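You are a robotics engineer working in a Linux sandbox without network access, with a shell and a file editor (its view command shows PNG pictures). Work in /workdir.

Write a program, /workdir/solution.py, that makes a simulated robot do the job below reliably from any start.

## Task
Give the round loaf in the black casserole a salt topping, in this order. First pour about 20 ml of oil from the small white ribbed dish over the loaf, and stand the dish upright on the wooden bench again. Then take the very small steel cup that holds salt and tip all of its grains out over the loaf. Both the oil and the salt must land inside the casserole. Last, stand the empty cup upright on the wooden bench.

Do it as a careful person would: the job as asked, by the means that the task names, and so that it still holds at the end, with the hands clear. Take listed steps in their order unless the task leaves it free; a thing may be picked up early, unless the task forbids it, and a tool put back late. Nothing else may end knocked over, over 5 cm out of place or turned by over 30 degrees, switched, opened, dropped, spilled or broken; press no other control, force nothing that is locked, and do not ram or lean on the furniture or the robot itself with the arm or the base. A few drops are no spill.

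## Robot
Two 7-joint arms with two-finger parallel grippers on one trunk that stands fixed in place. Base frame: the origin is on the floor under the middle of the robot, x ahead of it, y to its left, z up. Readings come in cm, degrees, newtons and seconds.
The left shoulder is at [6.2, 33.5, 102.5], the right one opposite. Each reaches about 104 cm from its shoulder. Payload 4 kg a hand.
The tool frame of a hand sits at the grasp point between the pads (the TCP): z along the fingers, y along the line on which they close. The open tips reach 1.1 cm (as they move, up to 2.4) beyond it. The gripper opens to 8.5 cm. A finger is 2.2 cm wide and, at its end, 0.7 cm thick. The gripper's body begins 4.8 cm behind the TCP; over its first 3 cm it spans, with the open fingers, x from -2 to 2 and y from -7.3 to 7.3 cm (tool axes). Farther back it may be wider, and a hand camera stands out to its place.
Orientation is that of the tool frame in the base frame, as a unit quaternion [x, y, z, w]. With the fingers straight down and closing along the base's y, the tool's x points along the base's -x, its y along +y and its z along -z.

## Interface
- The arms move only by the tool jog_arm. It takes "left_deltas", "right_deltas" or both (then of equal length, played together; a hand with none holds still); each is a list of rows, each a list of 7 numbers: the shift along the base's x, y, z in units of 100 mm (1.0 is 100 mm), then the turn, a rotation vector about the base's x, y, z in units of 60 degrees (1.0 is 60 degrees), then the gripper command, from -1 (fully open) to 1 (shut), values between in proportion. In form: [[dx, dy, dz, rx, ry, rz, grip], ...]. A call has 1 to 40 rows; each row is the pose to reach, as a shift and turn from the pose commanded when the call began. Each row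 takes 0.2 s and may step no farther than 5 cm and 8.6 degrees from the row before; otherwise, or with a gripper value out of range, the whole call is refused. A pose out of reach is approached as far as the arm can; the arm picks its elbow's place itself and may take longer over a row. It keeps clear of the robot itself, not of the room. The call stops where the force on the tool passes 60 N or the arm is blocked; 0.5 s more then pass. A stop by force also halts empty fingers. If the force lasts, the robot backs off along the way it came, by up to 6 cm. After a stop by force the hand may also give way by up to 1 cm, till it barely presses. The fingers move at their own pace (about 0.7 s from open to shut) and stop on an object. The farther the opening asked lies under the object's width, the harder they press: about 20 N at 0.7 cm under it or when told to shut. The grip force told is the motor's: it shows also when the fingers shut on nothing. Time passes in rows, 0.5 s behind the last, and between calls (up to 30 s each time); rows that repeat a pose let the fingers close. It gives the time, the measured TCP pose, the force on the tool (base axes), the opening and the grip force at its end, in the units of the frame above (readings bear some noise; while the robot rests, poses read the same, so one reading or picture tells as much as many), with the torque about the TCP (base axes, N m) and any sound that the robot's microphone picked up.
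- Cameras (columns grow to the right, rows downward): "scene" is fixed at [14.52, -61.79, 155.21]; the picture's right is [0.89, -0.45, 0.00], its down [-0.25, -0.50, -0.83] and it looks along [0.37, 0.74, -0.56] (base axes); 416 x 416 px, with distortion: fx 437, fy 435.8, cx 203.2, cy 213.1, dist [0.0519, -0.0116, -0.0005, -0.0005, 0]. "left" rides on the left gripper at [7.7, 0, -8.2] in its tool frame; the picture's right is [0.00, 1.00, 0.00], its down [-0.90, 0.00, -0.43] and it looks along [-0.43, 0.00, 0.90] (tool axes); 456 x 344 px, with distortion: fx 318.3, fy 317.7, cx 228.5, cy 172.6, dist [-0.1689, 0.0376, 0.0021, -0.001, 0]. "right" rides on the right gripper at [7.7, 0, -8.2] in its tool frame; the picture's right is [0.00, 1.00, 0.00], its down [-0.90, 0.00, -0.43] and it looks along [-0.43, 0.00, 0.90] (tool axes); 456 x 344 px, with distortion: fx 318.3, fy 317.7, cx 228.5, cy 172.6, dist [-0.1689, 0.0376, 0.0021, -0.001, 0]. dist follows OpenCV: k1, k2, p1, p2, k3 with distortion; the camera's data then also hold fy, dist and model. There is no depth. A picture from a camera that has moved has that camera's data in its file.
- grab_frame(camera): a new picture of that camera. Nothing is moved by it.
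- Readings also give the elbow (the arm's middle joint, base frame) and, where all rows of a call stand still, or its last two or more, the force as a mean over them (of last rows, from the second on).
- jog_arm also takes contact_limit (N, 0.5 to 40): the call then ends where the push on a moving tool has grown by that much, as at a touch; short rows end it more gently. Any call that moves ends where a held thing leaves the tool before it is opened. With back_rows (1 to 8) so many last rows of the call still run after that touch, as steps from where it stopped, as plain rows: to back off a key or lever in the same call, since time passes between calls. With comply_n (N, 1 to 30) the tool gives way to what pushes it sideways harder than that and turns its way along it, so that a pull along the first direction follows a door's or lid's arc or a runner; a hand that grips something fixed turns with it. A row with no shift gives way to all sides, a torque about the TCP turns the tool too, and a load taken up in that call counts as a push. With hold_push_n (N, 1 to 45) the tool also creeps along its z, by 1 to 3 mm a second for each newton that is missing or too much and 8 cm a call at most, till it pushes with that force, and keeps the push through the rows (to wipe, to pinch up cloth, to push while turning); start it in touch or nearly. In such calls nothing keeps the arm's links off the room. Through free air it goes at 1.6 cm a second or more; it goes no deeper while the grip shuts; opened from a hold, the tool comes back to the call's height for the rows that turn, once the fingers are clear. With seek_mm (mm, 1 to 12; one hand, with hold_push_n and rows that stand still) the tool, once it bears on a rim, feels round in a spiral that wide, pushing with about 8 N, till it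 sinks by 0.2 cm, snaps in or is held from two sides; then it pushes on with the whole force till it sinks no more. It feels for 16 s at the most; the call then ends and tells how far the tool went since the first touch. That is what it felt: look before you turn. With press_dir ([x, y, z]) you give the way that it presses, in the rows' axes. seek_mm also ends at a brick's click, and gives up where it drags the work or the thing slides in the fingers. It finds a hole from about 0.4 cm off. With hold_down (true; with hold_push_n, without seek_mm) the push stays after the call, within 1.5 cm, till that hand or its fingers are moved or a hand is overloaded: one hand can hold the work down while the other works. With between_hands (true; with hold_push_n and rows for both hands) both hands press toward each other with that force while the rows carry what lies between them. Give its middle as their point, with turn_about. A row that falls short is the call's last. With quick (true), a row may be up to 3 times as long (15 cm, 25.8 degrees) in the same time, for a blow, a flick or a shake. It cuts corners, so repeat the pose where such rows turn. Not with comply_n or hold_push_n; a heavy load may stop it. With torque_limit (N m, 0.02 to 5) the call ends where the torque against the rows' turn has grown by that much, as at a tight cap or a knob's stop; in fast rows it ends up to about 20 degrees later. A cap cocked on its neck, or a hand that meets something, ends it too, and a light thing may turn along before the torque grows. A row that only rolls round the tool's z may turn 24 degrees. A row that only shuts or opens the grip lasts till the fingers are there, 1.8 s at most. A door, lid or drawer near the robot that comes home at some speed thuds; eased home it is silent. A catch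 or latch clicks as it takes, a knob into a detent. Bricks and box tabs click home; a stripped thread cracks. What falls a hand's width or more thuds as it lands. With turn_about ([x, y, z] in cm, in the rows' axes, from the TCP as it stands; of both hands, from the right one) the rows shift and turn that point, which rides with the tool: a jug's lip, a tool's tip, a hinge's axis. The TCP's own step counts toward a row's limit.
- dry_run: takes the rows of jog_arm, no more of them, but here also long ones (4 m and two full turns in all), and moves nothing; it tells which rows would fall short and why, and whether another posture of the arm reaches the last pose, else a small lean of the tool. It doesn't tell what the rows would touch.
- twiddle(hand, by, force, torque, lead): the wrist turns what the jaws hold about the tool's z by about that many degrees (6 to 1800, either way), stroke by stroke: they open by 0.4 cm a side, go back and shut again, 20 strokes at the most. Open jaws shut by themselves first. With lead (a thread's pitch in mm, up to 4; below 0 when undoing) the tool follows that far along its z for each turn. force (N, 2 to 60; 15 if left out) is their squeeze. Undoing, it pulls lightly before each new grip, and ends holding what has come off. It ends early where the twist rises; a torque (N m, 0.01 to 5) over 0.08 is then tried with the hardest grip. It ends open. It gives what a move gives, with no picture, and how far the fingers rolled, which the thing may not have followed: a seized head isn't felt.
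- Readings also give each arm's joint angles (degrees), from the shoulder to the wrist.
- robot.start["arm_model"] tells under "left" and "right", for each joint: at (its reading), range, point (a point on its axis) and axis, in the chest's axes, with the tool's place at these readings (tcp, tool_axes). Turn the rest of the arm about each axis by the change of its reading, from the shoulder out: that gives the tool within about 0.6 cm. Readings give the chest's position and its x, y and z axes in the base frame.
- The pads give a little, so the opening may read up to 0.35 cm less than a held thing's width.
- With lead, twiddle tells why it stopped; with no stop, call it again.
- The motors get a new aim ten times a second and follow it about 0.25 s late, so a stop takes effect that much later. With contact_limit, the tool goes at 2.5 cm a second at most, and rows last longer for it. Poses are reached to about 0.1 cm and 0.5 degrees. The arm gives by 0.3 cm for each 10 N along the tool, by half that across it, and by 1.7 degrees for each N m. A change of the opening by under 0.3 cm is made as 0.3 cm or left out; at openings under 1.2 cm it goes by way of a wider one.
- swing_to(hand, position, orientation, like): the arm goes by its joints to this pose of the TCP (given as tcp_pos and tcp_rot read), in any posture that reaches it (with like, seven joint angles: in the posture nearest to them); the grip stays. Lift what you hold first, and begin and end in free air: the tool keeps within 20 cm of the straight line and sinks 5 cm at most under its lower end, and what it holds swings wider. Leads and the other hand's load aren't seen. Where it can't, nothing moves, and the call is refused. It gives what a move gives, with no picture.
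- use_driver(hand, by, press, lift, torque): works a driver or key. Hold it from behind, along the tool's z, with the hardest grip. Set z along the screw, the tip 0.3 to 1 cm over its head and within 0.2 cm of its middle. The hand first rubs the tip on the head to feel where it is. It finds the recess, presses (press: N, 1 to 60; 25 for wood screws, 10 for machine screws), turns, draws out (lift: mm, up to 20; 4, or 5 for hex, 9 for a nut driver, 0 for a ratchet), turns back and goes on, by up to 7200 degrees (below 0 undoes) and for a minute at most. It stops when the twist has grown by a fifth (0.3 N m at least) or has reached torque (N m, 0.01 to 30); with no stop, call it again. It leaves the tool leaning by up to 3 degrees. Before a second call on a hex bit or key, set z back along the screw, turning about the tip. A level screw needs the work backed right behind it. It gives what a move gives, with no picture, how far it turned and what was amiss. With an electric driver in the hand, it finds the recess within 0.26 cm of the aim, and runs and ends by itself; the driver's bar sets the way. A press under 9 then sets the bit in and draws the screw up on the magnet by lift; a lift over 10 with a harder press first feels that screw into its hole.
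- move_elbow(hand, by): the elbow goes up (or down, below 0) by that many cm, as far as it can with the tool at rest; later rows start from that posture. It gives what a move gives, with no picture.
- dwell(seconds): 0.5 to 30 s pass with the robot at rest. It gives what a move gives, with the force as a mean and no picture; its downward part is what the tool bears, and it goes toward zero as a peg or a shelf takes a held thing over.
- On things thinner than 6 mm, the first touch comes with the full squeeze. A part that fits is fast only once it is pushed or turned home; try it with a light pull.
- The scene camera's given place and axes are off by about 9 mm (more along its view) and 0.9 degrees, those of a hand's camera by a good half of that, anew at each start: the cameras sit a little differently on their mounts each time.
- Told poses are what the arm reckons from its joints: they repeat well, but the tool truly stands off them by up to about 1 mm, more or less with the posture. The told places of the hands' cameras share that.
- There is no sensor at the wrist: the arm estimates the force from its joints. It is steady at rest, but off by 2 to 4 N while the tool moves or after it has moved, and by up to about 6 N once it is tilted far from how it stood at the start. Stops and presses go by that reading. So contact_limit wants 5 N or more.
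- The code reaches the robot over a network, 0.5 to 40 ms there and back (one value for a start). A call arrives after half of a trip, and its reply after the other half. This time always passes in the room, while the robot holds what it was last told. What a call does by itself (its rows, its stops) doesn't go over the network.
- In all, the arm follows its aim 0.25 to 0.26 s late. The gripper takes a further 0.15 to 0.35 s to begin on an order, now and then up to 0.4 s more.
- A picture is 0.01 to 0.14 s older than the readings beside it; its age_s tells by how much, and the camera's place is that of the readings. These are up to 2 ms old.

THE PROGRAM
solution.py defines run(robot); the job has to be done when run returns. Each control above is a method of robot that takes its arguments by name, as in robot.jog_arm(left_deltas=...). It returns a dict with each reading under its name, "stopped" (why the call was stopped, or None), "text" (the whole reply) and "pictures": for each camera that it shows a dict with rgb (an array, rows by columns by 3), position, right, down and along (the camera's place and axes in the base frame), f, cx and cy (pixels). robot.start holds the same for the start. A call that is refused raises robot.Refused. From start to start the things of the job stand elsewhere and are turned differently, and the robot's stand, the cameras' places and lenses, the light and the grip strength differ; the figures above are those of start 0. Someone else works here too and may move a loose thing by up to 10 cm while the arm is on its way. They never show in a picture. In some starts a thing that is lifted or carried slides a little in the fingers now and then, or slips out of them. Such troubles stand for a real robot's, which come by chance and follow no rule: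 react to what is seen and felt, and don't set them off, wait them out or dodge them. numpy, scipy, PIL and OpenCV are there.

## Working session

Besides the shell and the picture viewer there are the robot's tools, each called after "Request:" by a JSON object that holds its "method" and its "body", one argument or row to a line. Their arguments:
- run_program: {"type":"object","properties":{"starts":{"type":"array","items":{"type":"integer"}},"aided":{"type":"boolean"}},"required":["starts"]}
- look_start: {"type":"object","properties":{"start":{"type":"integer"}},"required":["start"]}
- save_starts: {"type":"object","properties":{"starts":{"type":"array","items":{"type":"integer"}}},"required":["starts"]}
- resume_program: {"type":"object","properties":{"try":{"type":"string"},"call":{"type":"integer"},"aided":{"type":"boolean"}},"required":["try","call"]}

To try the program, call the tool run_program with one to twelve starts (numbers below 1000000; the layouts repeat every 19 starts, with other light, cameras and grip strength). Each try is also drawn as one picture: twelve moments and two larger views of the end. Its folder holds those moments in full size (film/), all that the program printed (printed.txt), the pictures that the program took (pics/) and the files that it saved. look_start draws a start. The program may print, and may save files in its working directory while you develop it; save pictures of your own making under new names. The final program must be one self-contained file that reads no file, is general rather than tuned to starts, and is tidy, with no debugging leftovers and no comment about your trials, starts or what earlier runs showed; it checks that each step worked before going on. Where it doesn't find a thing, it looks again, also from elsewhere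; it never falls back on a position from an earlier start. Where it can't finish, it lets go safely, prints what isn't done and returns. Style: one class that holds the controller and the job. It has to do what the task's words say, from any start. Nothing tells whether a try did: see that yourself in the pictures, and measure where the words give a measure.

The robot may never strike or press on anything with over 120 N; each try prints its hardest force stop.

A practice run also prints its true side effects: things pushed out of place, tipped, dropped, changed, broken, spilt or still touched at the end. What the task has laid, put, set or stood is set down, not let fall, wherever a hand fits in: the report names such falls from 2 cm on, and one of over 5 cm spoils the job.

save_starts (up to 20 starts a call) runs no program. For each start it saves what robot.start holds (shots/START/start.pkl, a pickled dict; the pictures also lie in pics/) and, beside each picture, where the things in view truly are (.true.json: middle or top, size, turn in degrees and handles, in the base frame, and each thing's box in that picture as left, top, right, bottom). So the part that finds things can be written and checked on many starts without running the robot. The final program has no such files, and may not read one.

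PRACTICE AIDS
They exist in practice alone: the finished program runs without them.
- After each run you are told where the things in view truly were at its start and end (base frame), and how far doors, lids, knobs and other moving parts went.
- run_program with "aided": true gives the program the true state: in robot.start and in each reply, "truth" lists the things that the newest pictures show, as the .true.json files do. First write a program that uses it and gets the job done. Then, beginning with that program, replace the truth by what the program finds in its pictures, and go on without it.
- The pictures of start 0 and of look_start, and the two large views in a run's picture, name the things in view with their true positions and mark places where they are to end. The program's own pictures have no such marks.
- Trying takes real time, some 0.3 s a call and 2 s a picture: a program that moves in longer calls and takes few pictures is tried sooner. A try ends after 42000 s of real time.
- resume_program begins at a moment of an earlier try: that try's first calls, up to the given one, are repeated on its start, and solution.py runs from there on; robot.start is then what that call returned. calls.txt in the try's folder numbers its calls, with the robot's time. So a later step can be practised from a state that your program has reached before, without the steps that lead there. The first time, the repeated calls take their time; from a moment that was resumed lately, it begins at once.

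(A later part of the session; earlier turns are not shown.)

```bash
cd /workdir && sed -n 421,900p dev/job.py; echo -------; cat dev/e9.py; echo ------; cat dev/spy.py; cat dev/mk.sh dev/sum.sh
```

```text
        grip = self.grip
        place, axes = self.pose(grip.hand)
        grip.top, grip.axis = grip.taken = (dish.top - place) @ axes, UP @ axes
        grip.seat = np.array([DISH_SAG, 0, 0])

        def sits_well():
            view = self.find_seat(dish.volume)
            return None if fussy and grip.seat[2] > SLIDE else view

        steepest = tilt_that_keeps(dish.volume - wanted) + 6
        if not (self.carry(*grip.way[1:3], step=0.8) and sits_well() and self.carry(grip.way[-1])
                and self.carry(self.dish_over_pot(self.plan_oil(steepest))) and sits_well()):
            return
        self.check_pot(grip.hand, grip.radius, DISH_HEIGHT)
        swivel = self.plan_oil(steepest)
        level = self.dish_tilted(swivel, 0)
        view = self.carry(self.overhead(level), level) and sits_well()
        volume = view and self.gauge(view)
        if not volume:
            return
        target = volume - wanted
        tilt = tilt_that_keeps(target + 8)
        for _ in range(6):
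            volume = self.tip_dish(swivel, tilt) and self.gauge(self.calm_look())
            DEBUG.append(('poured', tilt, volume and target + wanted - volume or 0))
            if not volume or volume < target + 1.5:
                return
            tilt += max(tilt_that_keeps(target + 2) - tilt_that_keeps(volume), 0.3)

    def do_oil(self, guess):
        full, poured = None, 0.0
        for attempt in range(7):
            seen = self.close_in(find_dish, self.dish_grips, guess, "the oil dish")
            grip = self.grip
            self.set_jaws(grip.hand, 0)
            guess = np.r_[seen.top[:2], full.top[2] if full else seen.top[2]]
            dish = self.holding() and self.measure_dish(guess)
            if dish:
                full = full or dish
                self.pour_from_dish(dish, OIL_ML - poured, fussy=attempt < 3)
            self.stand_down()
            self.move(grip.hand, grip.way[0], step=0.5, contact_limit=TOUCH)
            dish = self.measure_dish(guess)
            self.back_out()
            dish = dish or self.search(find_dish, guess, "the oil dish")[1]
            guess, poured = dish.top, full.volume - dish.volume if full else 0.0
            if poured > 0.85 * OIL_ML:
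                print(f"Poured {poured:.1f} ml of oil; the dish stands on the bench.")
                self.tick_off("pour the oil")
                self.tick_off("stand the dish on the bench")
                return
        raise RuntimeError(f"only {poured:.0f} ml of oil could be poured")

    # ------------------------------------------------------------ the salt

    def cup_grips(self, hand, cup):
        """Grips across the cup's rim with the fingers slanted, their tips just off the bench."""
        grips = []
        for azimuth, lean, straight_up in product(range(-60, 91, 10), (36, 42, 50), (True, False)):
            axes = tool_axes(azimuth * SIDES[hand], lean)
            high = 0.35
            along = 2.0 - (CUP_HEIGHT - 0.35 - (high + 1.1) * axes[2, 0]) / -axes[2, 2]
            grips.append(SimpleNamespace(
                axes=axes, top=np.array([high, 0, along]), lean=lean, exit=UP if straight_up else -axes[:, 2],
                opening=6.7, widths=(4.2, 5.9), radius=CUP_RIM, pace=0.9,
                awkward=abs(lean - 42) / 20 + abs(azimuth - 15) / 200 + 0.05 * (not straight_up)))
        return grips

    def cup_shift(self):
        """See how far the upright cup has shifted between the fingers since it was taken."""
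        grip = self.grip
        view, (place, axes) = self.look(grip.hand), self.pose(grip.hand)
        shifts = np.mgrid[-2:2.01:0.1, 0:1, -2:2.51:0.1].reshape(3, -1).T
        tops = place + (grip.taken[0] + shifts) @ axes.T
        shift = shifts[circle_scores(view, warmth(view), tops, 0 * tops + axes @ grip.axis, CUP_RIM).argmax()]
        DEBUG.append(('cup shift', shift))
        return np.linalg.norm(shift)

    def cup_poses(self, azimuth, stages):
        """Poses that hold the cup over the loaf at each lean and roll, the hand just clear of the rim."""
        outline, poses = hand_points(self.opening(self.grip.hand)), []
        for lean, roll in stages:
            place, axes = pose_with(self.grip.top, self.pot + 1.2 * heading(azimuth), tool_axes(azimuth, lean, roll))
            place[2] = self.pot[2] + max(6.0, 1.8 - (outline @ axes[2]).min())
            poses.append((place, axes))
        return poses

    def plan_salt(self):
        """Poses that roll the cup over, then raise the fingers until it is all but upside down."""
        grip = self.grip
        room = self.room_map(grip.home, grip.radius)
        for steepest, azimuth, roll in product((145, 135, 127), (-20, -35, 0, -50, 20), (178, -178)):
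            azimuth *= SIDES[grip.hand]
            level, = self.cup_poses(azimuth, [(grip.lean, 0)])
            rolling = self.cup_poses(azimuth, [(25, r) for r in np.linspace(0, roll, 25)])
            tipping = self.cup_poses(azimuth, [(lean, roll) for lean in np.linspace(25, steepest - grip.lean, 31)])
            hover = self.overhead(shifted(level, -4 * heading(azimuth)))
            poses = [hover, level] + rolling[::6] + tipping[3::3]
            if self.clearance(room, poses, self.opening(grip.hand)) > 1 and self.reachable(grip.hand, poses):
                return SimpleNamespace(hover=hover, level=level, rolling=rolling, tipping=tipping)
        raise RuntimeError("the arm can't turn the cup over above the loaf")

    def empty_cup(self, tipping):
        """Tip the rolled cup out, with a shake if grains stay in it; whether it was seen empty."""
        hand, tipped, half_way = self.grip.hand, tipping[-1], 18
        out = unit(tipped[1] @ self.grip.axis * [1, 1, 0])
        for first, stroke in ((0, 0), (half_way, 0.8), (half_way, 1.5)):
            shake = [shifted(tipped, k * stroke * out) for k in (1, -1) * 3] if stroke else []
            if not (self.play(hand, tipping[first:] + [tipped] * 3)
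                    and self.play(hand, shake + tipping[:half_way - 1:-2]) and self.holding()):
                return False
            if not grains_left(self.look(hand), *self.held()):
                return True
        return False

    def tip_out_cup(self, fussy):
        """Lift the cup and empty it over the loaf, unless it has to be taken anew; whether it is empty."""
        grip = self.grip
        hand, width = grip.hand, self.opening(grip.hand)

        def sits_well():
            return not fussy or self.cup_shift() < 1.0 and self.opening(hand) > width - 0.2

        if not (self.carry(*grip.way[1:3], step=0.8) and sits_well() and self.carry(*grip.way[3:])
                and self.carry(self.plan_salt().hover) and sits_well()):
            return False
        self.check_pot(hand, grip.radius, CUP_HEIGHT)
        plan = self.plan_salt()
        empty = (self.carry(plan.level, plan.rolling[0]) and self.play(hand, plan.rolling)
                 and self.holding() and self.empty_cup(plan.tipping))
        if self.is_at(hand, plan.level) or self.move(hand, plan.tipping[0]):
            self.play(hand, plan.rolling[::-1])
        self.move(hand, plan.level)
        self.cup_shift()
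        return empty

    def do_salt(self, guess):
        for attempt in range(6):
            self.close_in(find_cup, self.cup_grips, guess, "the salt cup")
            grip = self.grip
            self.set_jaws(grip.hand, 0)
            empty = self.holding() and self.tip_out_cup(fussy=attempt < 3)
            if empty:
                self.tick_off("tip out the salt")
            self.stand_down()
            self.back_out()
            guess = self.search(find_cup, grip.home, "the salt cup")[1].top
            if empty:
                print("The salt is tipped out; the cup stands on the bench.")
                self.tick_off("stand the cup on the bench")
                self.park(grip.hand)
                return
        raise RuntimeError("the cup couldn't be emptied")


def run(robot):
    SaltTopping(robot).run()
-------

np.set_printoptions(suppress=True, precision=2)
DEBUG=[]
def pinch_grips(hand, cup):
    grips=[]; b=BETA
    c,s=np.cos(np.radians(b)),np.sin(np.radians(b)); v=-1.1*s-2.4*c+DEEP; z0=(-1.1*s-v)/c; hm=(z0*s+2.4*s)/2
    for az,side in product(range(-60,91,10),(1,-1)):
        L=tool_axes(az,b); R=turn(heading(az),-17*side)@L
        assert R[:,2]@L[:,1]*side>0
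        grips.append(SimpleNamespace(axes=R,top=np.array([hm*c+v*s,0,hm*s-v*c])+2.35*side*L[:,1]@R,lean=b,exit=UP,opening=2.4,widths=(0.2,1.3),radius=CUP_RIM,pace=.9,side=side,awkward=abs(az-15)/200))
    return grips
def run(robot):
    j=SaltTopping(robot); h='left'
    def rel():
        r=j.now; T={t['name']:t for t in r['truth']}.get('steel measuring cup'); p,R=j.pose(h)
        return ((np.array(T['centre'])-p)@R,T['tilt'],np.array(T['centre'])) if T else (np.zeros(3),-1,np.zeros(3))
    dish,cup=j.take_stock()
    j.close_in(find_cup, pinch_grips if MODE=='pinch' else j.cup_grips, cup, 'cup'); g=j.grip; out=[]
    for n in range(8):
        j.set_jaws(h,0); m0=rel()[0]; ok=j.holding(); fmin=99
        for pose,step in [(g.way[1],.8),(g.way[2],.8),(g.way[3],3),(g.way[4],3),(shifted(g.way[4],[0,-15,0]),2),(g.way[4],2),(g.way[3],3),(g.way[2],3)]:
            if ok: j.move(h,pose,step=step); ok=j.holding(); fmin=min(fmin,j.now['left_grip_force'])
        m,t,_=rel()
        if not ok: out.append(f'DROP at {j.pose(h)[0][2]-g.way[0][0][2]:.0f} tilt {t}')
        else: out.append(f'{np.linalg.norm(m-m0):.1f}/{t}'+('!' if fmin<10 else ''))
        if not ok:
            j.set_jaws(h,g.opening); j.move(h,g.way[3])
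            if t>20: break
        else: j.stand_down()
        m,t,c=rel(); g.way=j.way_out(g,pose_with(g.top,c+1.58*UP,g.axes)); j.move(h,g.way[2]); j.move(h,g.way[0],step=.8,contact_limit=8)
    print('RESULT',round(g.room,1),j.now['left_grip_force'],out)
------


# ======== development only
import pickle, time, builtins
_LOG = open('log.txt', 'w', buffering=1) 
def print(*a):
    builtins.print(*a, file=_LOG)
    if a and isinstance(a[0], str) and a[0].startswith(('Done', 'Not done', 'Stopping', 'Poured', 'The ', 'OBLIQUE')): builtins.print(*a)
class _Dbg(list):
    def append(self, x): print('    .', *[np.round(v, 2) if not isinstance(v, str) else v for v in x])
DEBUG = _Dbg()
np.set_printoptions(suppress=True, linewidth=170, precision=2)
def _truth(r):
    return {t['name']: t for t in r.get('truth') or []}
class _Spy:
    def __init__(s, r): s.r = r; s.start = r.start; s.Refused = r.Refused; s.n = 0; s.last = r.start; s.job = None; s.k = 0
    def rel(s, r):
        g = s.job.grip; out = ''
        if g is None or s.job.jaws[g.hand] != 1: return out
        T = _truth(r); n, h = ('oil dish', 2.3) if g.radius > 4 else ('steel measuring cup', 1.55)
        if n in T:
            p = np.array(s.last[g.hand + '_tcp_pos']); R = Rotation.from_quat(s.last[g.hand + '_tcp_rot']).as_matrix()
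            out = f"TRUE mid {(np.array(T[n]['centre']) - p) @ R} tilt {T[n]['tilt']} | est mid {g.top - h * g.axis} tilt {angle_between(R @ g.axis, UP):.1f}"
        return out
    def jog_arm(s, **k):
        s.last = r = s.r.jog_arm(**k); s.k += 1
        h = 'left' if 'left_deltas' in k else 'right'
        short = [v for q, v in r.items() if 'reach' in q]
        print(f"{s.k} t={r['clock']} {h[0]} n={len(k[h+'_deltas'])}", r[h + '_tcp_pos'], 'w', r[h + '_grip_width'], 'J', np.round(r[h + '_joint angles']).astype(int), s.rel(r), ('STOP ' + r['stopped'][:110] + str(r[h+'_force'])) if r['stopped'] else '', short or '', r.get('sound') or r.get('sounds') or '')
        return r
    def dry_run(s, **k):
        r = s.r.dry_run(**k); s.k += 1; print(s.k, 'dry', [v[:150] for q, v in r.items() if 'short' in q]); return r
    def dwell(s, **k):
        s.last = r = s.r.dwell(**k); s.k += 1; return r
    def grab_frame(s, camera):
        r = s.r.grab_frame(camera=camera); s.n += 1; s.k += 1; g = s.job.grip
        import sys; who = [sys._getframe(i).f_code.co_name for i in (2, 3, 4)]
        pickle.dump(dict(r, now={k: v for k, v in s.last.items() if k not in ('pictures',)}, mount=s.job.mount[camera], wood=s.job.wood[camera], who=who, bench=s.job.bench,
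                         grip=g and {k: v for k, v in vars(g).items()}), open(f'p{s.n:02d}.pkl', 'wb'))
        print(s.k, f'PIC p{s.n:02d}', who); return r
def run(robot):
    spy = _Spy(robot); job = spy.job = SaltTopping(spy)
    choose = job.choose_grip
    def choose_grip(hand, thing, grips, name):
        pickle.dump(dict(room=job.room_map(thing.top, grips[0].radius), pot=job.pot, top=thing.top, handles=job.handles, bare=job.bare_bench), open(f'room{spy.n:02d}.pkl', 'wb'))
        g = choose(hand, thing, grips, name)
        print('GRIP', name, thing.top, 'az', round(azimuth_of(g.axes[:, 2])), 'lean', round(angle_between(g.axes[:, 2], -UP)), 'side', getattr(g, 'side', ''), 'exit', g.exit, 'room', round(g.room, 2), 'best', round(max(x.room for x in grips), 2), 'pot', job.pot, job.handles)
        return g
    job.choose_grip = choose_grip
    close = job.close_in
    def close_in(*a):
        t = close(*a); print('SEEN', a[-1], t.top, round(getattr(t, 'volume', 0), 1), 'force', job.now[job.grip.hand + '_grip_force']); return t
    job.close_in = close_in
    def oblique(guess):
        hand, dish = job.search(find_dish, guess, 'dish'); room = job.room_map(dish.top, 4.5); out = []
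        for az in (60, 30, 0, -30, 90, -60, -90):
            R = tool_axes(az, 50); pose = pose_with(CAMERA, dish.top + 15 * UP - 14 * heading(az), R)
            if len(out) < 2 and job.clearance(room, [pose], 8.5) > 2 and job.reachable(hand, [job.overhead(pose), pose]):
                job.move(hand, job.overhead(pose), pose); d = find_dish(job.look(hand), job.bench); job.move(hand, job.overhead(pose)); out.append(d and round(d.volume, 1))
        print('OBLIQUE', out); return dish.top
    do_oil = job.do_oil
    def oil(guess):
        top = oblique(guess); do_oil(top); oblique(top)
    if OBLIQUE: job.do_oil = oil
    job.run()
OBLIQUE = True
cd /workdir; cat dev/geo.py dev/vis1.py dev/vis2.py dev/vis3.py dev/job.py dev/spy.py > solution.py; python3 -c "import solution"
for d in "$@"; do echo "== $d"; grep -E "GRIP|SEEN|OBLIQUE|poured|Poured|STOP|shift|specks|\. measure|held dish|Stopping|Not done|Error|error|approached|dry \['" $d/log.txt | sed -e 's/ J \[[^]]*\]//' -e 's/^    \. //' -e 's/^held dish \([0-9.]*\) \([0-9.]*\) \[[^]]*\] \(\[[^]]*\]\).*/seat \1 \2 \3/' -e 's/^GRIP the //' -e 's/ pot .*//' -e 's/exit \[0. 0. 1.\]//' -e 's/^SEEN the [a-z]* [a-z]* /seen /' -e 's/ force .*//' -e 's/  */ /g' | cut -c1-170 | awk '/^(oil dish|salt cup)/{printf "\n"} {printf "%s; ",$0} END{print ""}'; done
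```

```bash
cd /workdir && (cat dev/geo.py dev/vis1.py dev/vis2.py dev/vis3.py dev/job.py dev/e9.py; echo "MODE='pinch'; BETA=25; DEEP=2.0") > solution.py && python3 -c "import solution" && ls runs | tail -20
```

```text
011_start6
011_start7
012_start20
012_start21
012_start22
012_start23
012_start24
012_start28
012_start30
012_start32
013_start32
014_start32
015_start32
016_start32
017_start0
017_start20
017_start22
017_start23
017_start28
017_start32
```

Request:
{"method": "run_program", "body": {
  "starts": [0,20,22,23,28,32],
  "aided": true
}}

```text
start 0: the program ran to its end; ended at 262 s after 127 calls; force stops 0; side effects: none; picture: runs/018_start0/film.png
truly, at the start (base frame, cm): oil dish middle [51.4, -25.1, 89.3], turned -65.0 degrees; casserole middle [57.0, 2.0, 92.6], turned 0.0 degrees; steel measuring cup middle [49.9, 26.3, 88.5], turned -107.0 degrees; jar lid middle [50.4, 37.0, 102.7], turned -90.0 degrees; cream mug middle [61.0, 35.4, 102.5], turned 100.0 degrees; wide starter jar middle [50.4, 37.0, 95.2], turned -90.0 degrees; sourdough loaf middle [56.9, 2.0, 91.0]; small ribbed bowl lid middle [63.6, 31.9, 96.9], turned -90.0 degrees
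truly, at the end (base frame, cm): oil dish middle [51.4, -25.1, 89.3], turned -65.0 degrees; casserole middle [57.0, 2.0, 92.6], turned 0.0 degrees; timber bench top [63.0, -60.0, 87.0], turned -90.0 degrees; steel measuring cup middle [51.1, 26.6, 88.5], turned -142.0 degrees; wide starter jar middle [50.4, 37.0, 95.2], turned -90.0 degrees; small ribbed bowl middle [63.6, 31.9, 92.2], turned -90.0 degrees; small ribbed bowl lid middle [63.6, 31.9, 96.9], turned -90.0 degrees; jar lid middle [50.4, 37.0, 102.7], turned -90.0 degrees; cream mug middle [61.0, 35.4, 102.5], turned 100.0 degrees; sourdough loaf middle [56.9, 2.0, 91.0]; salt jar lid middle [56.7, -52.0, 94.7], turned -90.0 degrees; large flour tub middle [89.0, 37.1, 97.7], turned -96.0 degrees; salt jar middle [56.7, -52.0, 91.1], turned -90.0 degrees; large flour tub lid middle [89.0, 37.1, 108.3], turned -96.0 degrees; recipe sign middle [76.6, -37.7, 104.0], turned -90.0 degrees
RESULT 2.5 0.1 ['0.0/2', '0.2/4', '0.2/3', '0.5/8', '0.1/2', '0.1/2', '0.1/2', '0.1/2']

start 20: the program ran to its end; ended at 268 s after 127 calls; force stops 0; side effects: none; picture: runs/018_start20/film.png
truly, at the start (base frame, cm): oil dish middle [55.7, -13.8, 89.3], turned -70.0 degrees; casserole middle [52.0, 7.0, 92.6], turned 0.0 degrees; steel measuring cup middle [40.4, 31.0, 88.5], turned 25.0 degrees; jar lid middle [45.4, 42.0, 102.7], turned -90.0 degrees; sourdough loaf middle [51.9, 7.0, 91.0]; cream mug middle [56.0, 40.4, 102.5], turned 100.0 degrees; process poster board middle [74.7, 0.6, 123.0], turned -90.0 degrees; wide starter jar middle [45.4, 42.0, 95.2], turned -90.0 degrees; small ribbed bowl lid middle [58.6, 36.9, 96.9], turned -90.0 degrees; small ribbed bowl middle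 [58.6, 36.9, 92.2], turned -90.0 degrees
truly, at the end (base frame, cm): oil dish middle [55.7, -13.8, 89.3], turned -70.0 degrees; casserole middle [52.0, 7.0, 92.6], turned 0.0 degrees; timber bench top [58.0, -55.0, 87.0], turned -90.0 degrees; steel measuring cup middle [41.2, 30.9, 88.5], turned 2.0 degrees; wide starter jar middle [45.4, 42.0, 95.2], turned -90.0 degrees; jar lid middle [45.4, 42.0, 102.7], turned -90.0 degrees; small ribbed bowl middle [58.6, 36.9, 92.2], turned -90.0 degrees; small ribbed bowl lid middle [58.6, 36.9, 96.9], turned -90.0 degrees; cream mug middle [56.0, 40.4, 102.5], turned 100.0 degrees; sourdough loaf middle [51.9, 7.0, 91.0]; salt jar lid middle [51.7, -47.0, 94.7], turned -90.0 degrees; small sieve middle [45.7, -71.6, 106.5], turned -149.0 degrees; salt jar middle [51.7, -47.0, 91.1], turned -90.0 degrees; red box lid middle [57.5, -71.9, 109.5], turned -95.0 degrees; recipe sign middle [71.6, -32.7, 104.0], turned -90.0 degrees; flour tub lid middle [52.6, -74.2, 104.7], turned -95.0 degrees
RESULT 5.0 0.1 ['0.1/2', '0.2/4', '0.2/3', '0.2/5', '0.2/4', '0.1/4', '0.1/1', '0.1/1']

start 22: the program ran to its end; ended at 262 s after 127 calls; force stops 0; side effects: none; picture: runs/018_start22/film.png
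truly, at the start (base frame, cm): oil dish middle [40.7, -22.7, 89.3], turned 35.0 degrees; casserole middle [52.0, 2.0, 92.6], turned 0.0 degrees; timber bench top [58.0, -60.0, 87.0], turned -90.0 degrees; steel measuring cup middle [41.9, 24.4, 88.5], turned -80.0 degrees; jar lid middle [45.4, 37.0, 102.7], turned -90.0 degrees; cream mug middle [56.0, 35.4, 102.5], turned 100.0 degrees; wide starter jar middle [45.4, 37.0, 95.2], turned -90.0 degrees; sourdough loaf middle [51.9, 2.0, 91.0]; small ribbed bowl lid middle [58.6, 31.9, 96.9], turned -90.0 degrees; process poster board middle [74.7, -4.4, 123.0], turned -90.0 degrees; small ribbed bowl middle [58.6, 31.9, 92.2], turned -90.0 degrees
truly, at the end (base frame, cm): oil dish middle [40.7, -22.7, 89.3], turned 35.0 degrees; casserole middle [52.0, 2.0, 92.6], turned 0.0 degrees; timber bench top [58.0, -60.0, 87.0], turned -90.0 degrees; steel measuring cup middle [43.2, 24.6, 88.5], turned -116.0 degrees; wide starter jar middle [45.4, 37.0, 95.2], turned -90.0 degrees; small ribbed bowl middle [58.6, 31.9, 92.2], turned -90.0 degrees; small ribbed bowl lid middle [58.6, 31.9, 96.9], turned -90.0 degrees; jar lid middle [45.4, 37.0, 102.7], turned -90.0 degrees; cream mug middle [56.0, 35.4, 102.5], turned 100.0 degrees; sourdough loaf middle [51.9, 2.0, 91.0]; salt jar lid middle [51.7, -52.0, 94.7], turned -90.0 degrees; salt jar middle [51.7, -52.0, 91.1], turned -90.0 degrees; small sieve middle [45.7, -76.6, 106.5], turned -149.0 degrees; recipe sign middle [71.6, -37.7, 104.0], turned -90.0 degrees; red box lid middle [57.5, -76.9, 109.5], turned -95.0 degrees
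RESULT 2.9 0.1 ['0.1/2', '0.1/3', '0.3/8', '0.1/2', '0.1/3', '0.1/2', '0.1/2', '0.0/2']

start 23: the program ran to its end; ended at 262 s after 127 calls; force stops 0; side effects: none; picture: runs/018_start23/film.png
truly, at the start (base frame, cm): oil dish middle [53.2, -35.3, 89.3], turned -103.0 degrees; casserole middle [57.0, 7.0, 92.6], turned 0.0 degrees; steel measuring cup middle [45.6, 31.2, 88.5], turned -121.0 degrees; jar lid middle [50.4, 42.0, 102.7], turned -90.0 degrees; cream mug middle [61.0, 40.4, 102.5], turned 100.0 degrees; wide starter jar middle [50.4, 42.0, 95.2], turned -90.0 degrees; sourdough loaf middle [56.9, 7.0, 91.0]; small ribbed bowl lid middle [63.6, 36.9, 96.9], turned -90.0 degrees
truly, at the end (base frame, cm): oil dish middle [53.2, -35.3, 89.3], turned -103.0 degrees; casserole middle [57.0, 7.0, 92.6], turned 0.0 degrees; timber bench top [63.0, -55.0, 87.0], turned -90.0 degrees; steel measuring cup middle [46.6, 32.2, 88.5], turned -147.0 degrees; wide starter jar middle [50.4, 42.0, 95.2], turned -90.0 degrees; jar lid middle [50.4, 42.0, 102.7], turned -90.0 degrees; small ribbed bowl middle [63.6, 36.9, 92.2], turned -90.0 degrees; small ribbed bowl lid middle [63.6, 36.9, 96.9], turned -90.0 degrees; cream mug middle [61.0, 40.4, 102.5], turned 100.0 degrees; sourdough loaf middle [56.9, 7.0, 91.0]; salt jar lid middle [56.7, -47.0, 94.7], turned -90.0 degrees; small sieve middle [50.7, -71.6, 106.5], turned -149.0 degrees; salt jar middle [56.7, -47.0, 91.1], turned -90.0 degrees; flour tub lid middle [57.6, -74.2, 104.7], turned -95.0 degrees; large flour tub middle [89.0, 42.1, 97.7], turned -96.0 degrees
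RESULT 4.4 0.0 ['0.1/2', '0.1/3', '0.1/2', '0.1/3', '0.1/2', '0.0/2', '0.1/4', '0.0/2']

start 28: the program ran to its end; ended at 264 s after 127 calls; force stops 0; side effects: none; picture: runs/018_start28/film.png
truly, at the start (base frame, cm): oil dish middle [46.9, -30.5, 89.3], turned -110.0 degrees; casserole middle [57.0, 7.0, 92.6], turned 0.0 degrees; timber bench top [63.0, -55.0, 87.0], turned -90.0 degrees; steel measuring cup middle [46.4, 26.0, 88.5], turned -11.0 degrees; jar lid middle [50.4, 42.0, 102.7], turned -90.0 degrees; cream mug middle [61.0, 40.4, 102.5], turned 100.0 degrees; sourdough loaf middle [56.9, 7.0, 91.0]; wide starter jar middle [50.4, 42.0, 95.2], turned -90.0 degrees; process poster board middle [79.7, 0.6, 123.0], turned -90.0 degrees; small ribbed bowl lid middle [63.6, 36.9, 96.9], turned -90.0 degrees
truly, at the end (base frame, cm): oil dish middle [46.9, -30.5, 89.3], turned -110.0 degrees; casserole middle [57.0, 7.0, 92.6], turned 0.0 degrees; timber bench top [63.0, -55.0, 87.0], turned -90.0 degrees; steel measuring cup middle [47.8, 26.1, 88.5], turned -39.0 degrees; wide starter jar middle [50.4, 42.0, 95.2], turned -90.0 degrees; sourdough loaf middle [56.9, 7.0, 91.0]; small ribbed bowl middle [63.6, 36.9, 92.2], turned -90.0 degrees; small ribbed bowl lid middle [63.6, 36.9, 96.9], turned -90.0 degrees; jar lid middle [50.4, 42.0, 102.7], turned -90.0 degrees; cream mug middle [61.0, 40.4, 102.5], turned 100.0 degrees; salt jar lid middle [56.7, -47.0, 94.7], turned -90.0 degrees; small sieve middle [50.7, -71.6, 106.5], turned -149.0 degrees; salt jar middle [56.7, -47.0, 91.1], turned -90.0 degrees; red box lid middle [62.5, -71.9, 109.5], turned -95.0 degrees; flour tub lid middle [57.6, -74.2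, 104.7], turned -95.0 degrees
RESULT 2.7 0.1 ['0.1/2', '0.1/4', '0.1/2', '0.2/5', '0.2/4', '0.2/3', '0.2/5', '0.1/2']

start 32: the program ran to its end; ended at 265 s after 126 calls; force stops 0; side effects: none; picture: runs/018_start32/film.png
truly, at the start (base frame, cm): oil dish middle [60.3, -7.9, 89.3], turned -53.0 degrees; casserole middle [57.0, 12.0, 92.6], turned 0.0 degrees; steel measuring cup middle [49.6, 32.5, 88.5], turned 57.0 degrees; jar lid middle [50.4, 47.0, 102.7], turned -90.0 degrees; sourdough loaf middle [56.9, 12.0, 91.0]; process poster board middle [79.7, 5.6, 123.0], turned -90.0 degrees
truly, at the end (base frame, cm): oil dish middle [60.3, -7.9, 89.3], turned -53.0 degrees; casserole middle [57.0, 12.0, 92.6], turned 0.0 degrees; timber bench top [63.0, -50.0, 87.0], turned -90.0 degrees; steel measuring cup middle [51.7, 32.8, 88.5], turned 28.0 degrees; wide starter jar middle [50.4, 47.0, 95.2], turned -90.0 degrees; small ribbed bowl middle [63.6, 41.9, 92.2], turned -90.0 degrees; small ribbed bowl lid middle [63.6, 41.9, 96.9], turned -90.0 degrees; sourdough loaf middle [56.9, 12.0, 91.0]; cream mug middle [61.0, 45.4, 102.5], turned 100.0 degrees; jar lid middle [50.4, 47.0, 102.7], turned -90.0 degrees; small sieve middle [50.7, -66.6, 106.5], turned -149.0 degrees; salt jar lid middle [56.7, -42.0, 94.7], turned -90.0 degrees; salt jar middle [56.7, -42.0, 91.1], turned -90.0 degrees; flour tub lid middle [57.6, -69.2, 104.7], turned -95.0 degrees; small bran box middle [62.6, -66.9, 107.4], turned -95.0 degrees
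RESULT 2.6 0.1 ['1.9/8', '0.1/3', '0.1/2', '0.0/2', '0.1/3', '0.0/2', '0.3/5', '0.2/5']
```

```bash
cd /workdir && ls runs/018_start0/pics runs/018_start32/pics && python3 -c "
from PIL import Image
import glob
ims=[sorted(glob.glob(f'runs/018_start{s}/pics/*left.png'))[-1] for s in (0,20,22,23,28,32)]
W=Image.new('RGB',(456*3,344*2))
for i,f in enumerate(ims): W.paste(Image.open(f),(456*(i%3),344*(i//3)))
W.save('dev/v.png')
"
```

```text
runs/018_start0/pics:
000_left.json
000_left.png
000_right.json
000_right.png
000_scene.json
000_scene.png
007_left.json
007_left.png
014_left.json
014_left.png
018_left.json
018_left.png

runs/018_start32/pics:
000_left.json
000_left.png
000_right.json
000_right.png
000_scene.json
000_scene.png
007_left.json
007_left.png
014_left.json
014_left.png
018_left.json
018_left.png
```

View /workdir/dev/v.png

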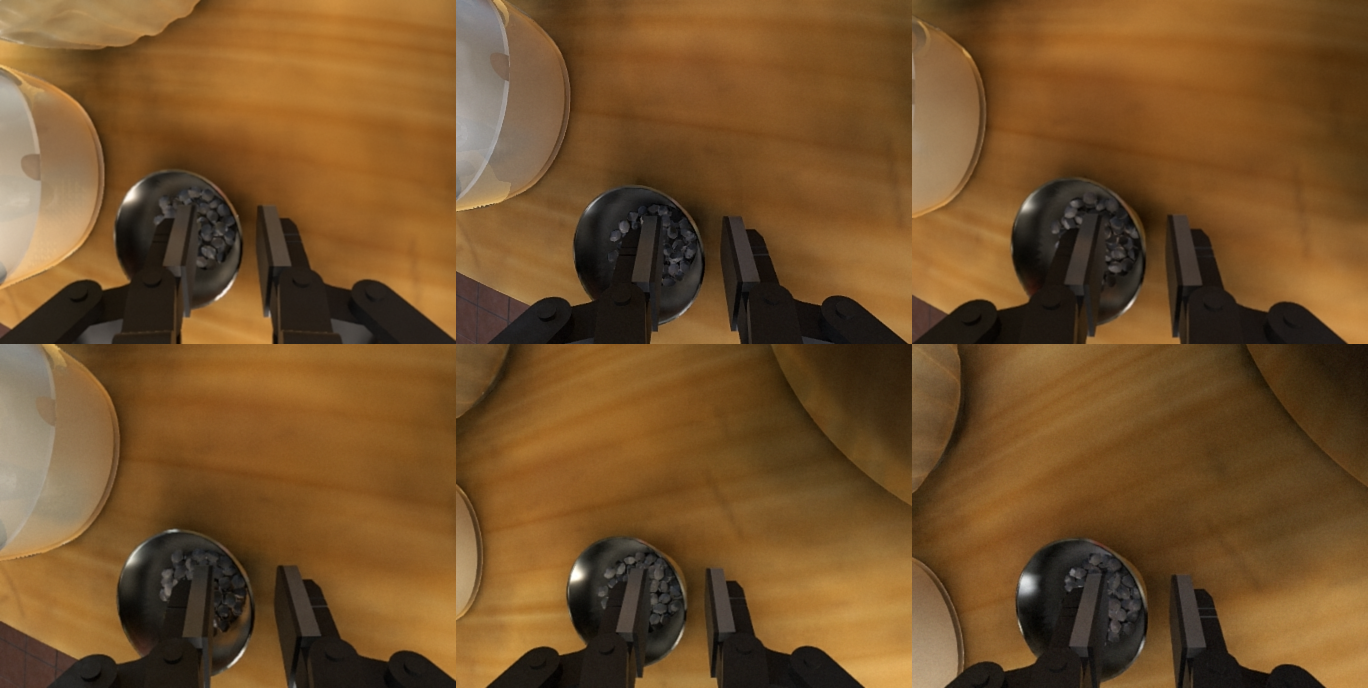

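```bash
cd /workdir && for d in runs/011_* runs/012_*; do echo -n "$d: "; grep -E "SEEN the oil|OBLIQUE|\. measure|\. gauge|\. poured" $d/log.txt | sed -e 's/SEEN the oil dish \[[^]]*\] \([0-9.]*\).*/open \1/' -e 's/ *\. measure \([0-9.]*\) \([0-9.]*\) /M(\2) /' -e 's/ *\. gauge \([0-9.]*\) \([0-9.]*\) \[[^]]*\] /g(\2) /' -e 's/ *\. poured \([0-9.]*\) .*/@\1/' -e 's/OBLIQUE/OB/' | tr '\n' ';'; echo; done
```

```text
runs/011_start0: 
runs/011_start12: 
runs/011_start6: 
runs/011_start7: 
runs/012_start20: OB [76.2];open 78.5;M(0.91) 74.74;g(0.9) 76.28;g(0.95) 59.19;@33.17;g(0.83) 50.89;@33.52;M(0.92) 54.43;OB [56.6];
runs/012_start21: OB [55.5];open 61.5;M(0.68) 57.45;g(0.84) 57.41;g(0.84) 42.31;@40.88;g(0.76) 38.92;@42.46;g(0.8) 37.63;@42.76;M(0.7) 38.12;OB [35.5, 34.4];
runs/012_start22: OB [68.6, 65.9];open 69.7;M(0.91) 69.65;g(0.91) 67.96;g(0.85) 51.45;@36.24;g(0.8) 49.39;@36.89;M(0.85) 50.08;OB [50.6, 48.1];
runs/012_start23: OB [72.8, 72.9];open 77.0;M(0.93) 76.7;g(0.98) 76.49;g(0.95) 62.37;@33.1;g(0.95) 56.98;@34.53;M(0.94) 57.85;OB [54.6, 55.5];
runs/012_start24: OB [69.0, 69.6];open 73.2;M(0.66) 68.54;g(0.8) 69.54;g(0.75) 56.63;@35.62;g(0.82) 50.23;@37.71;M(0.78) 50.32;OB [49.6, 50.0];
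runs/012_start28: OB [61.4, 60.8];open 65.9;M(0.6) 59.4;g(0.81) 62.78;g(0.81) 47.68;@38.39;g(0.79) 44.39;@39.79;g(0.88) 42.52;@40.09;M(0.73) 43.13;open 38.5;M(0.62) 40.62;g(0.75) 42.3;g(0.86) 40.93;@40.32;g(0.8) 40.96;@40.62;g(0.82) 40.52;@40.92;g(0.81) 40.6;@41.22;g(0.81) 38.92;@41.52;M(0.8) 40.0;OB [36.6, 37.1];
runs/012_start30: OB [63.7];open 68.3;M(0.83) 66.79;g(0.78) 63.57;g(0.83) 47.39;@38.05;g(0.83) 43.94;@38.92;M(0.79) 45.26;OB [44.5];
runs/012_start32: OB [66.7, 66.6];open 68.4;M(0.8) 65.14;g(0.78) 64.18;g(0.87) 45.09;@37.79;M(0.91) 47.47;OB [47.8, 47.7];grep: runs/011_start0/log.txt: No such file or directory
grep: runs/011_start12/log.txt: No such file or directory
grep: runs/011_start6/log.txt: No such file or directory
grep: runs/011_start7/log.txt: No such file or directory
```

```bash
cd /workdir && grep -n -E "held dish|gauge|poured" -B2 runs/012_start20/log.txt | sed -e 's/ J \[[^]]*\]//' | grep -v "^--" | cut -c1-200 | tail -22; grep -n "TRUE" runs/012_start20/log.txt | sed -e 's/ J \[[^]]*\]//' | cut -c1-170 | head -24
```

```text
38-27 t=46.4 r n=10 [54.22, -17.71, 98.4] w 0.72 TRUE mid [-0.84 -3.99  3.14] tilt 4 | est mid [-0.57 -4.03  2.98] tilt 0.4   
39-29 PIC p07 ['calm_look', 'find_seat', 'sits_well']
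40:    . held dish 0.98 0.98 [2.3 0.  0. ] [ 2.39 -2.01  0.07] [-0.   -0.03  0.04]
43-32 t=55.6 r n=19 [47.66, 7.88, 112.97] w 0.69 TRUE mid [-0.75 -3.97  3.45] tilt 5 | est mid [-0.61 -3.94  3.23] tilt 0.0   
44-34 PIC p08 ['calm_look', 'find_seat', 'sits_well']
45:    . held dish 1.0 0.9 [ 2.3 -6.   0.2] [ 2.52 -8.37  0.22] [-0. -0. -0.]
50-38 t=62.3 r n=7 [55.02, -1.87, 104.53] w 0.63 TRUE mid [-0.55 -4.06  3.64] tilt 3 | est mid [-0.45 -3.94  3.46] tilt 0.1   
51-40 PIC p10 ['calm_look', 'find_seat', 'sits_well']
52:    . held dish 1.0 0.9 [  2.3 -12.    0.3] [  2.65 -12.4    0.35] [-0.    0.02  0.01]
53:    . gauge 1.0 0.9 [ 0.03  0.02  0.   -0.02  0.02  0.  ] 76.28
56-43 t=76.1 r n=15 [55.12, -1.96, 104.65] w 0.63 TRUE mid [-0.52 -4.03  3.63] tilt 2 | est mid [-0.36 -3.93  3.62] tilt 0.2   
57-45 PIC p11 ['calm_look', 'pour_from_dish', 'do_oil']
58:    . gauge 1.0 0.95 [ 0.02 -0.31  0.01 -0.01  0.03  0.02] 59.19
59:    . poured 33.17 17.09
61-47 t=88.9 r n=15 [55.08, -1.95, 104.67] w 0.6 TRUE mid [-0.36 -4.06  3.79] tilt 5 | est mid [-0.36 -3.93  3.62] tilt 0.3   
62-49 PIC p12 ['calm_look', 'pour_from_dish', 'do_oil']
63:    . gauge 0.6 0.83 [ 0.05 -3.13  0.05 -0.14  0.05  0.03] 50.89
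64:    . poured 33.52 0
34:23 t=40.6 r n=3 [54.14, -17.65, 92.33] w 0.75 TRUE mid [-0.81 -4.    3.  ] tilt 0 | est mid [-0.6  -4.15  2.88] tilt 0.5   
37:26 t=43.8 r n=3 [54.1, -17.8, 93.15] w 0.72 TRUE mid [-0.8  -3.92  3.18] tilt 4 | est mid [-0.57 -4.03  2.98] tilt 1.0   
38:27 t=46.4 r n=10 [54.22, -17.71, 98.4] w 0.72 TRUE mid [-0.84 -3.99  3.14] tilt 4 | est mid [-0.57 -4.03  2.98] tilt 0.4   
41:30 t=51.3 r n=11 [54.09, -17.68, 112.95] w 0.69 TRUE mid [-0.76 -3.98  3.35] tilt 5 | est mid [-0.61 -3.94  3.23] tilt 3.0   
43:32 t=55.6 r n=19 [47.66, 7.88, 112.97] w 0.69 TRUE mid [-0.75 -3.97  3.45] tilt 5 | est mid [-0.61 -3.94  3.23] tilt 0.0   
49:37 t=60.3 r n=9 [54.93, -1.94, 112.94] w 0.63 TRUE mid [-0.57 -4.03  3.64] tilt 2 | est mid [-0.45 -3.94  3.46] tilt 0.1   
50:38 t=62.3 r n=7 [55.02, -1.87, 104.53] w 0.63 TRUE mid [-0.55 -4.06  3.64] tilt 3 | est mid [-0.45 -3.94  3.46] tilt 0.1   
54:41 t=65.6 r n=3 [55.08, -1.9, 104.62] w 0.63 TRUE mid [-0.58 -3.99  3.58] tilt 2 | est mid [-0.36 -3.93  3.62] tilt 0.2   
55:42 t=72.6 r n=32 [54.38, -0.03, 109.08] w 0.63 TRUE mid [-0.61 -4.03  3.61] tilt 34 | est mid [-0.36 -3.93  3.62] tilt 33.0   
56:43 t=76.1 r n=15 [55.12, -1.96, 104.65] w 0.63 TRUE mid [-0.52 -4.03  3.63] tilt 2 | est mid [-0.36 -3.93  3.62] tilt 0.2   
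60:46 t=85.2 r n=32 [54.4, 0.03, 109.1] w 0.63 TRUE mid [-0.39 -4.    3.7 ] tilt 34 | est mid [-0.36 -3.93  3.62] tilt 33.1   
61:47 t=88.9 r n=15 [55.08, -1.95, 104.67] w 0.6 TRUE mid [-0.36 -4.06  3.79] tilt 5 | est mid [-0.36 -3.93  3.62] tilt 0.3   
65:50 t=93.0 r n=7 [54.97, -1.92, 112.87] w 0.6 TRUE mid [-0.27 -3.99  3.8 ] tilt 5 | est mid [-0.36 -3.93  3.62] tilt 0.3   
66:51 t=95.9 r n=12 [54.16, -17.68, 113.02] w 0.6 TRUE mid [-0.41 -4.04  3.8 ] tilt 17 | est mid [-0.36 -3.93  3.62] tilt 12.4   
67:52 t=97.9 r n=7 [54.2, -17.72, 104.25] w 0.6 TRUE mid [-0.32 -3.99  3.77] tilt 18 | est mid [-0.36 -3.93  3.62] tilt 12.6   
68:53 t=99.4 r n=5 [54.12, -17.72, 98.33] w 0.6 TRUE mid [-0.33 -3.99  3.75] tilt 18 | est mid [-0.36 -3.93  3.62] tilt 12.6   
69:54 t=103.6 r n=20 [54.09, -17.67, 93.89] w 0.6 TRUE mid [-0.37 -4.02  3.68] tilt 17 | est mid [-0.36 -3.93  3.62] tilt 12.4 STOP stopped in row 18 (right hand): the fo
109:85 t=154.8 l n=3 [40.65, 31.08, 89.42] w 5.31 TRUE mid [-0.8  -0.11  0.52] tilt 0 | est mid [-0.69  0.    0.76] tilt 0.5   
110:86 t=156.0 l n=3 [40.59, 31.1, 90.39] w 5.31 TRUE mid [-0.75 -0.04  0.52] tilt 0 | est mid [-0.69  0.    0.76] tilt 0.1   
111:87 t=158.5 l n=10 [40.59, 31.04, 95.46] w 5.31 TRUE mid [-0.75 -0.01  0.48] tilt 0 | est mid [-0.69  0.    0.76] tilt 0.1   
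114:89 t=159.9 l n=4 [40.59, 31.11, 101.36] w 5.31 TRUE mid [-0.74 -0.04  0.49] tilt 0 | est mid [-0.69  0.    0.76] tilt 0.2   
115:90 t=161.7 l n=6 [40.58, 31.09, 112.99] w 5.31 TRUE mid [-0.79  0.03  0.49] tilt 0 | est mid [-0.69  0.    0.76] tilt 0.2   
117:92 t=164.7 l n=12 [49.7, 8.06, 112.93] w 5.31 TRUE mid [-0.75  0.13  0.57] tilt 0 | est mid [-0.69  0.    0.76] tilt 0.5   
123:96 t=166.4 l n=5 [53.42, 6.47, 104.11] w 5.31 TRUE mid [-0.77  0.04  0.54] tilt 0 | est mid [-0.69  0.    0.76] tilt 0.4   
```

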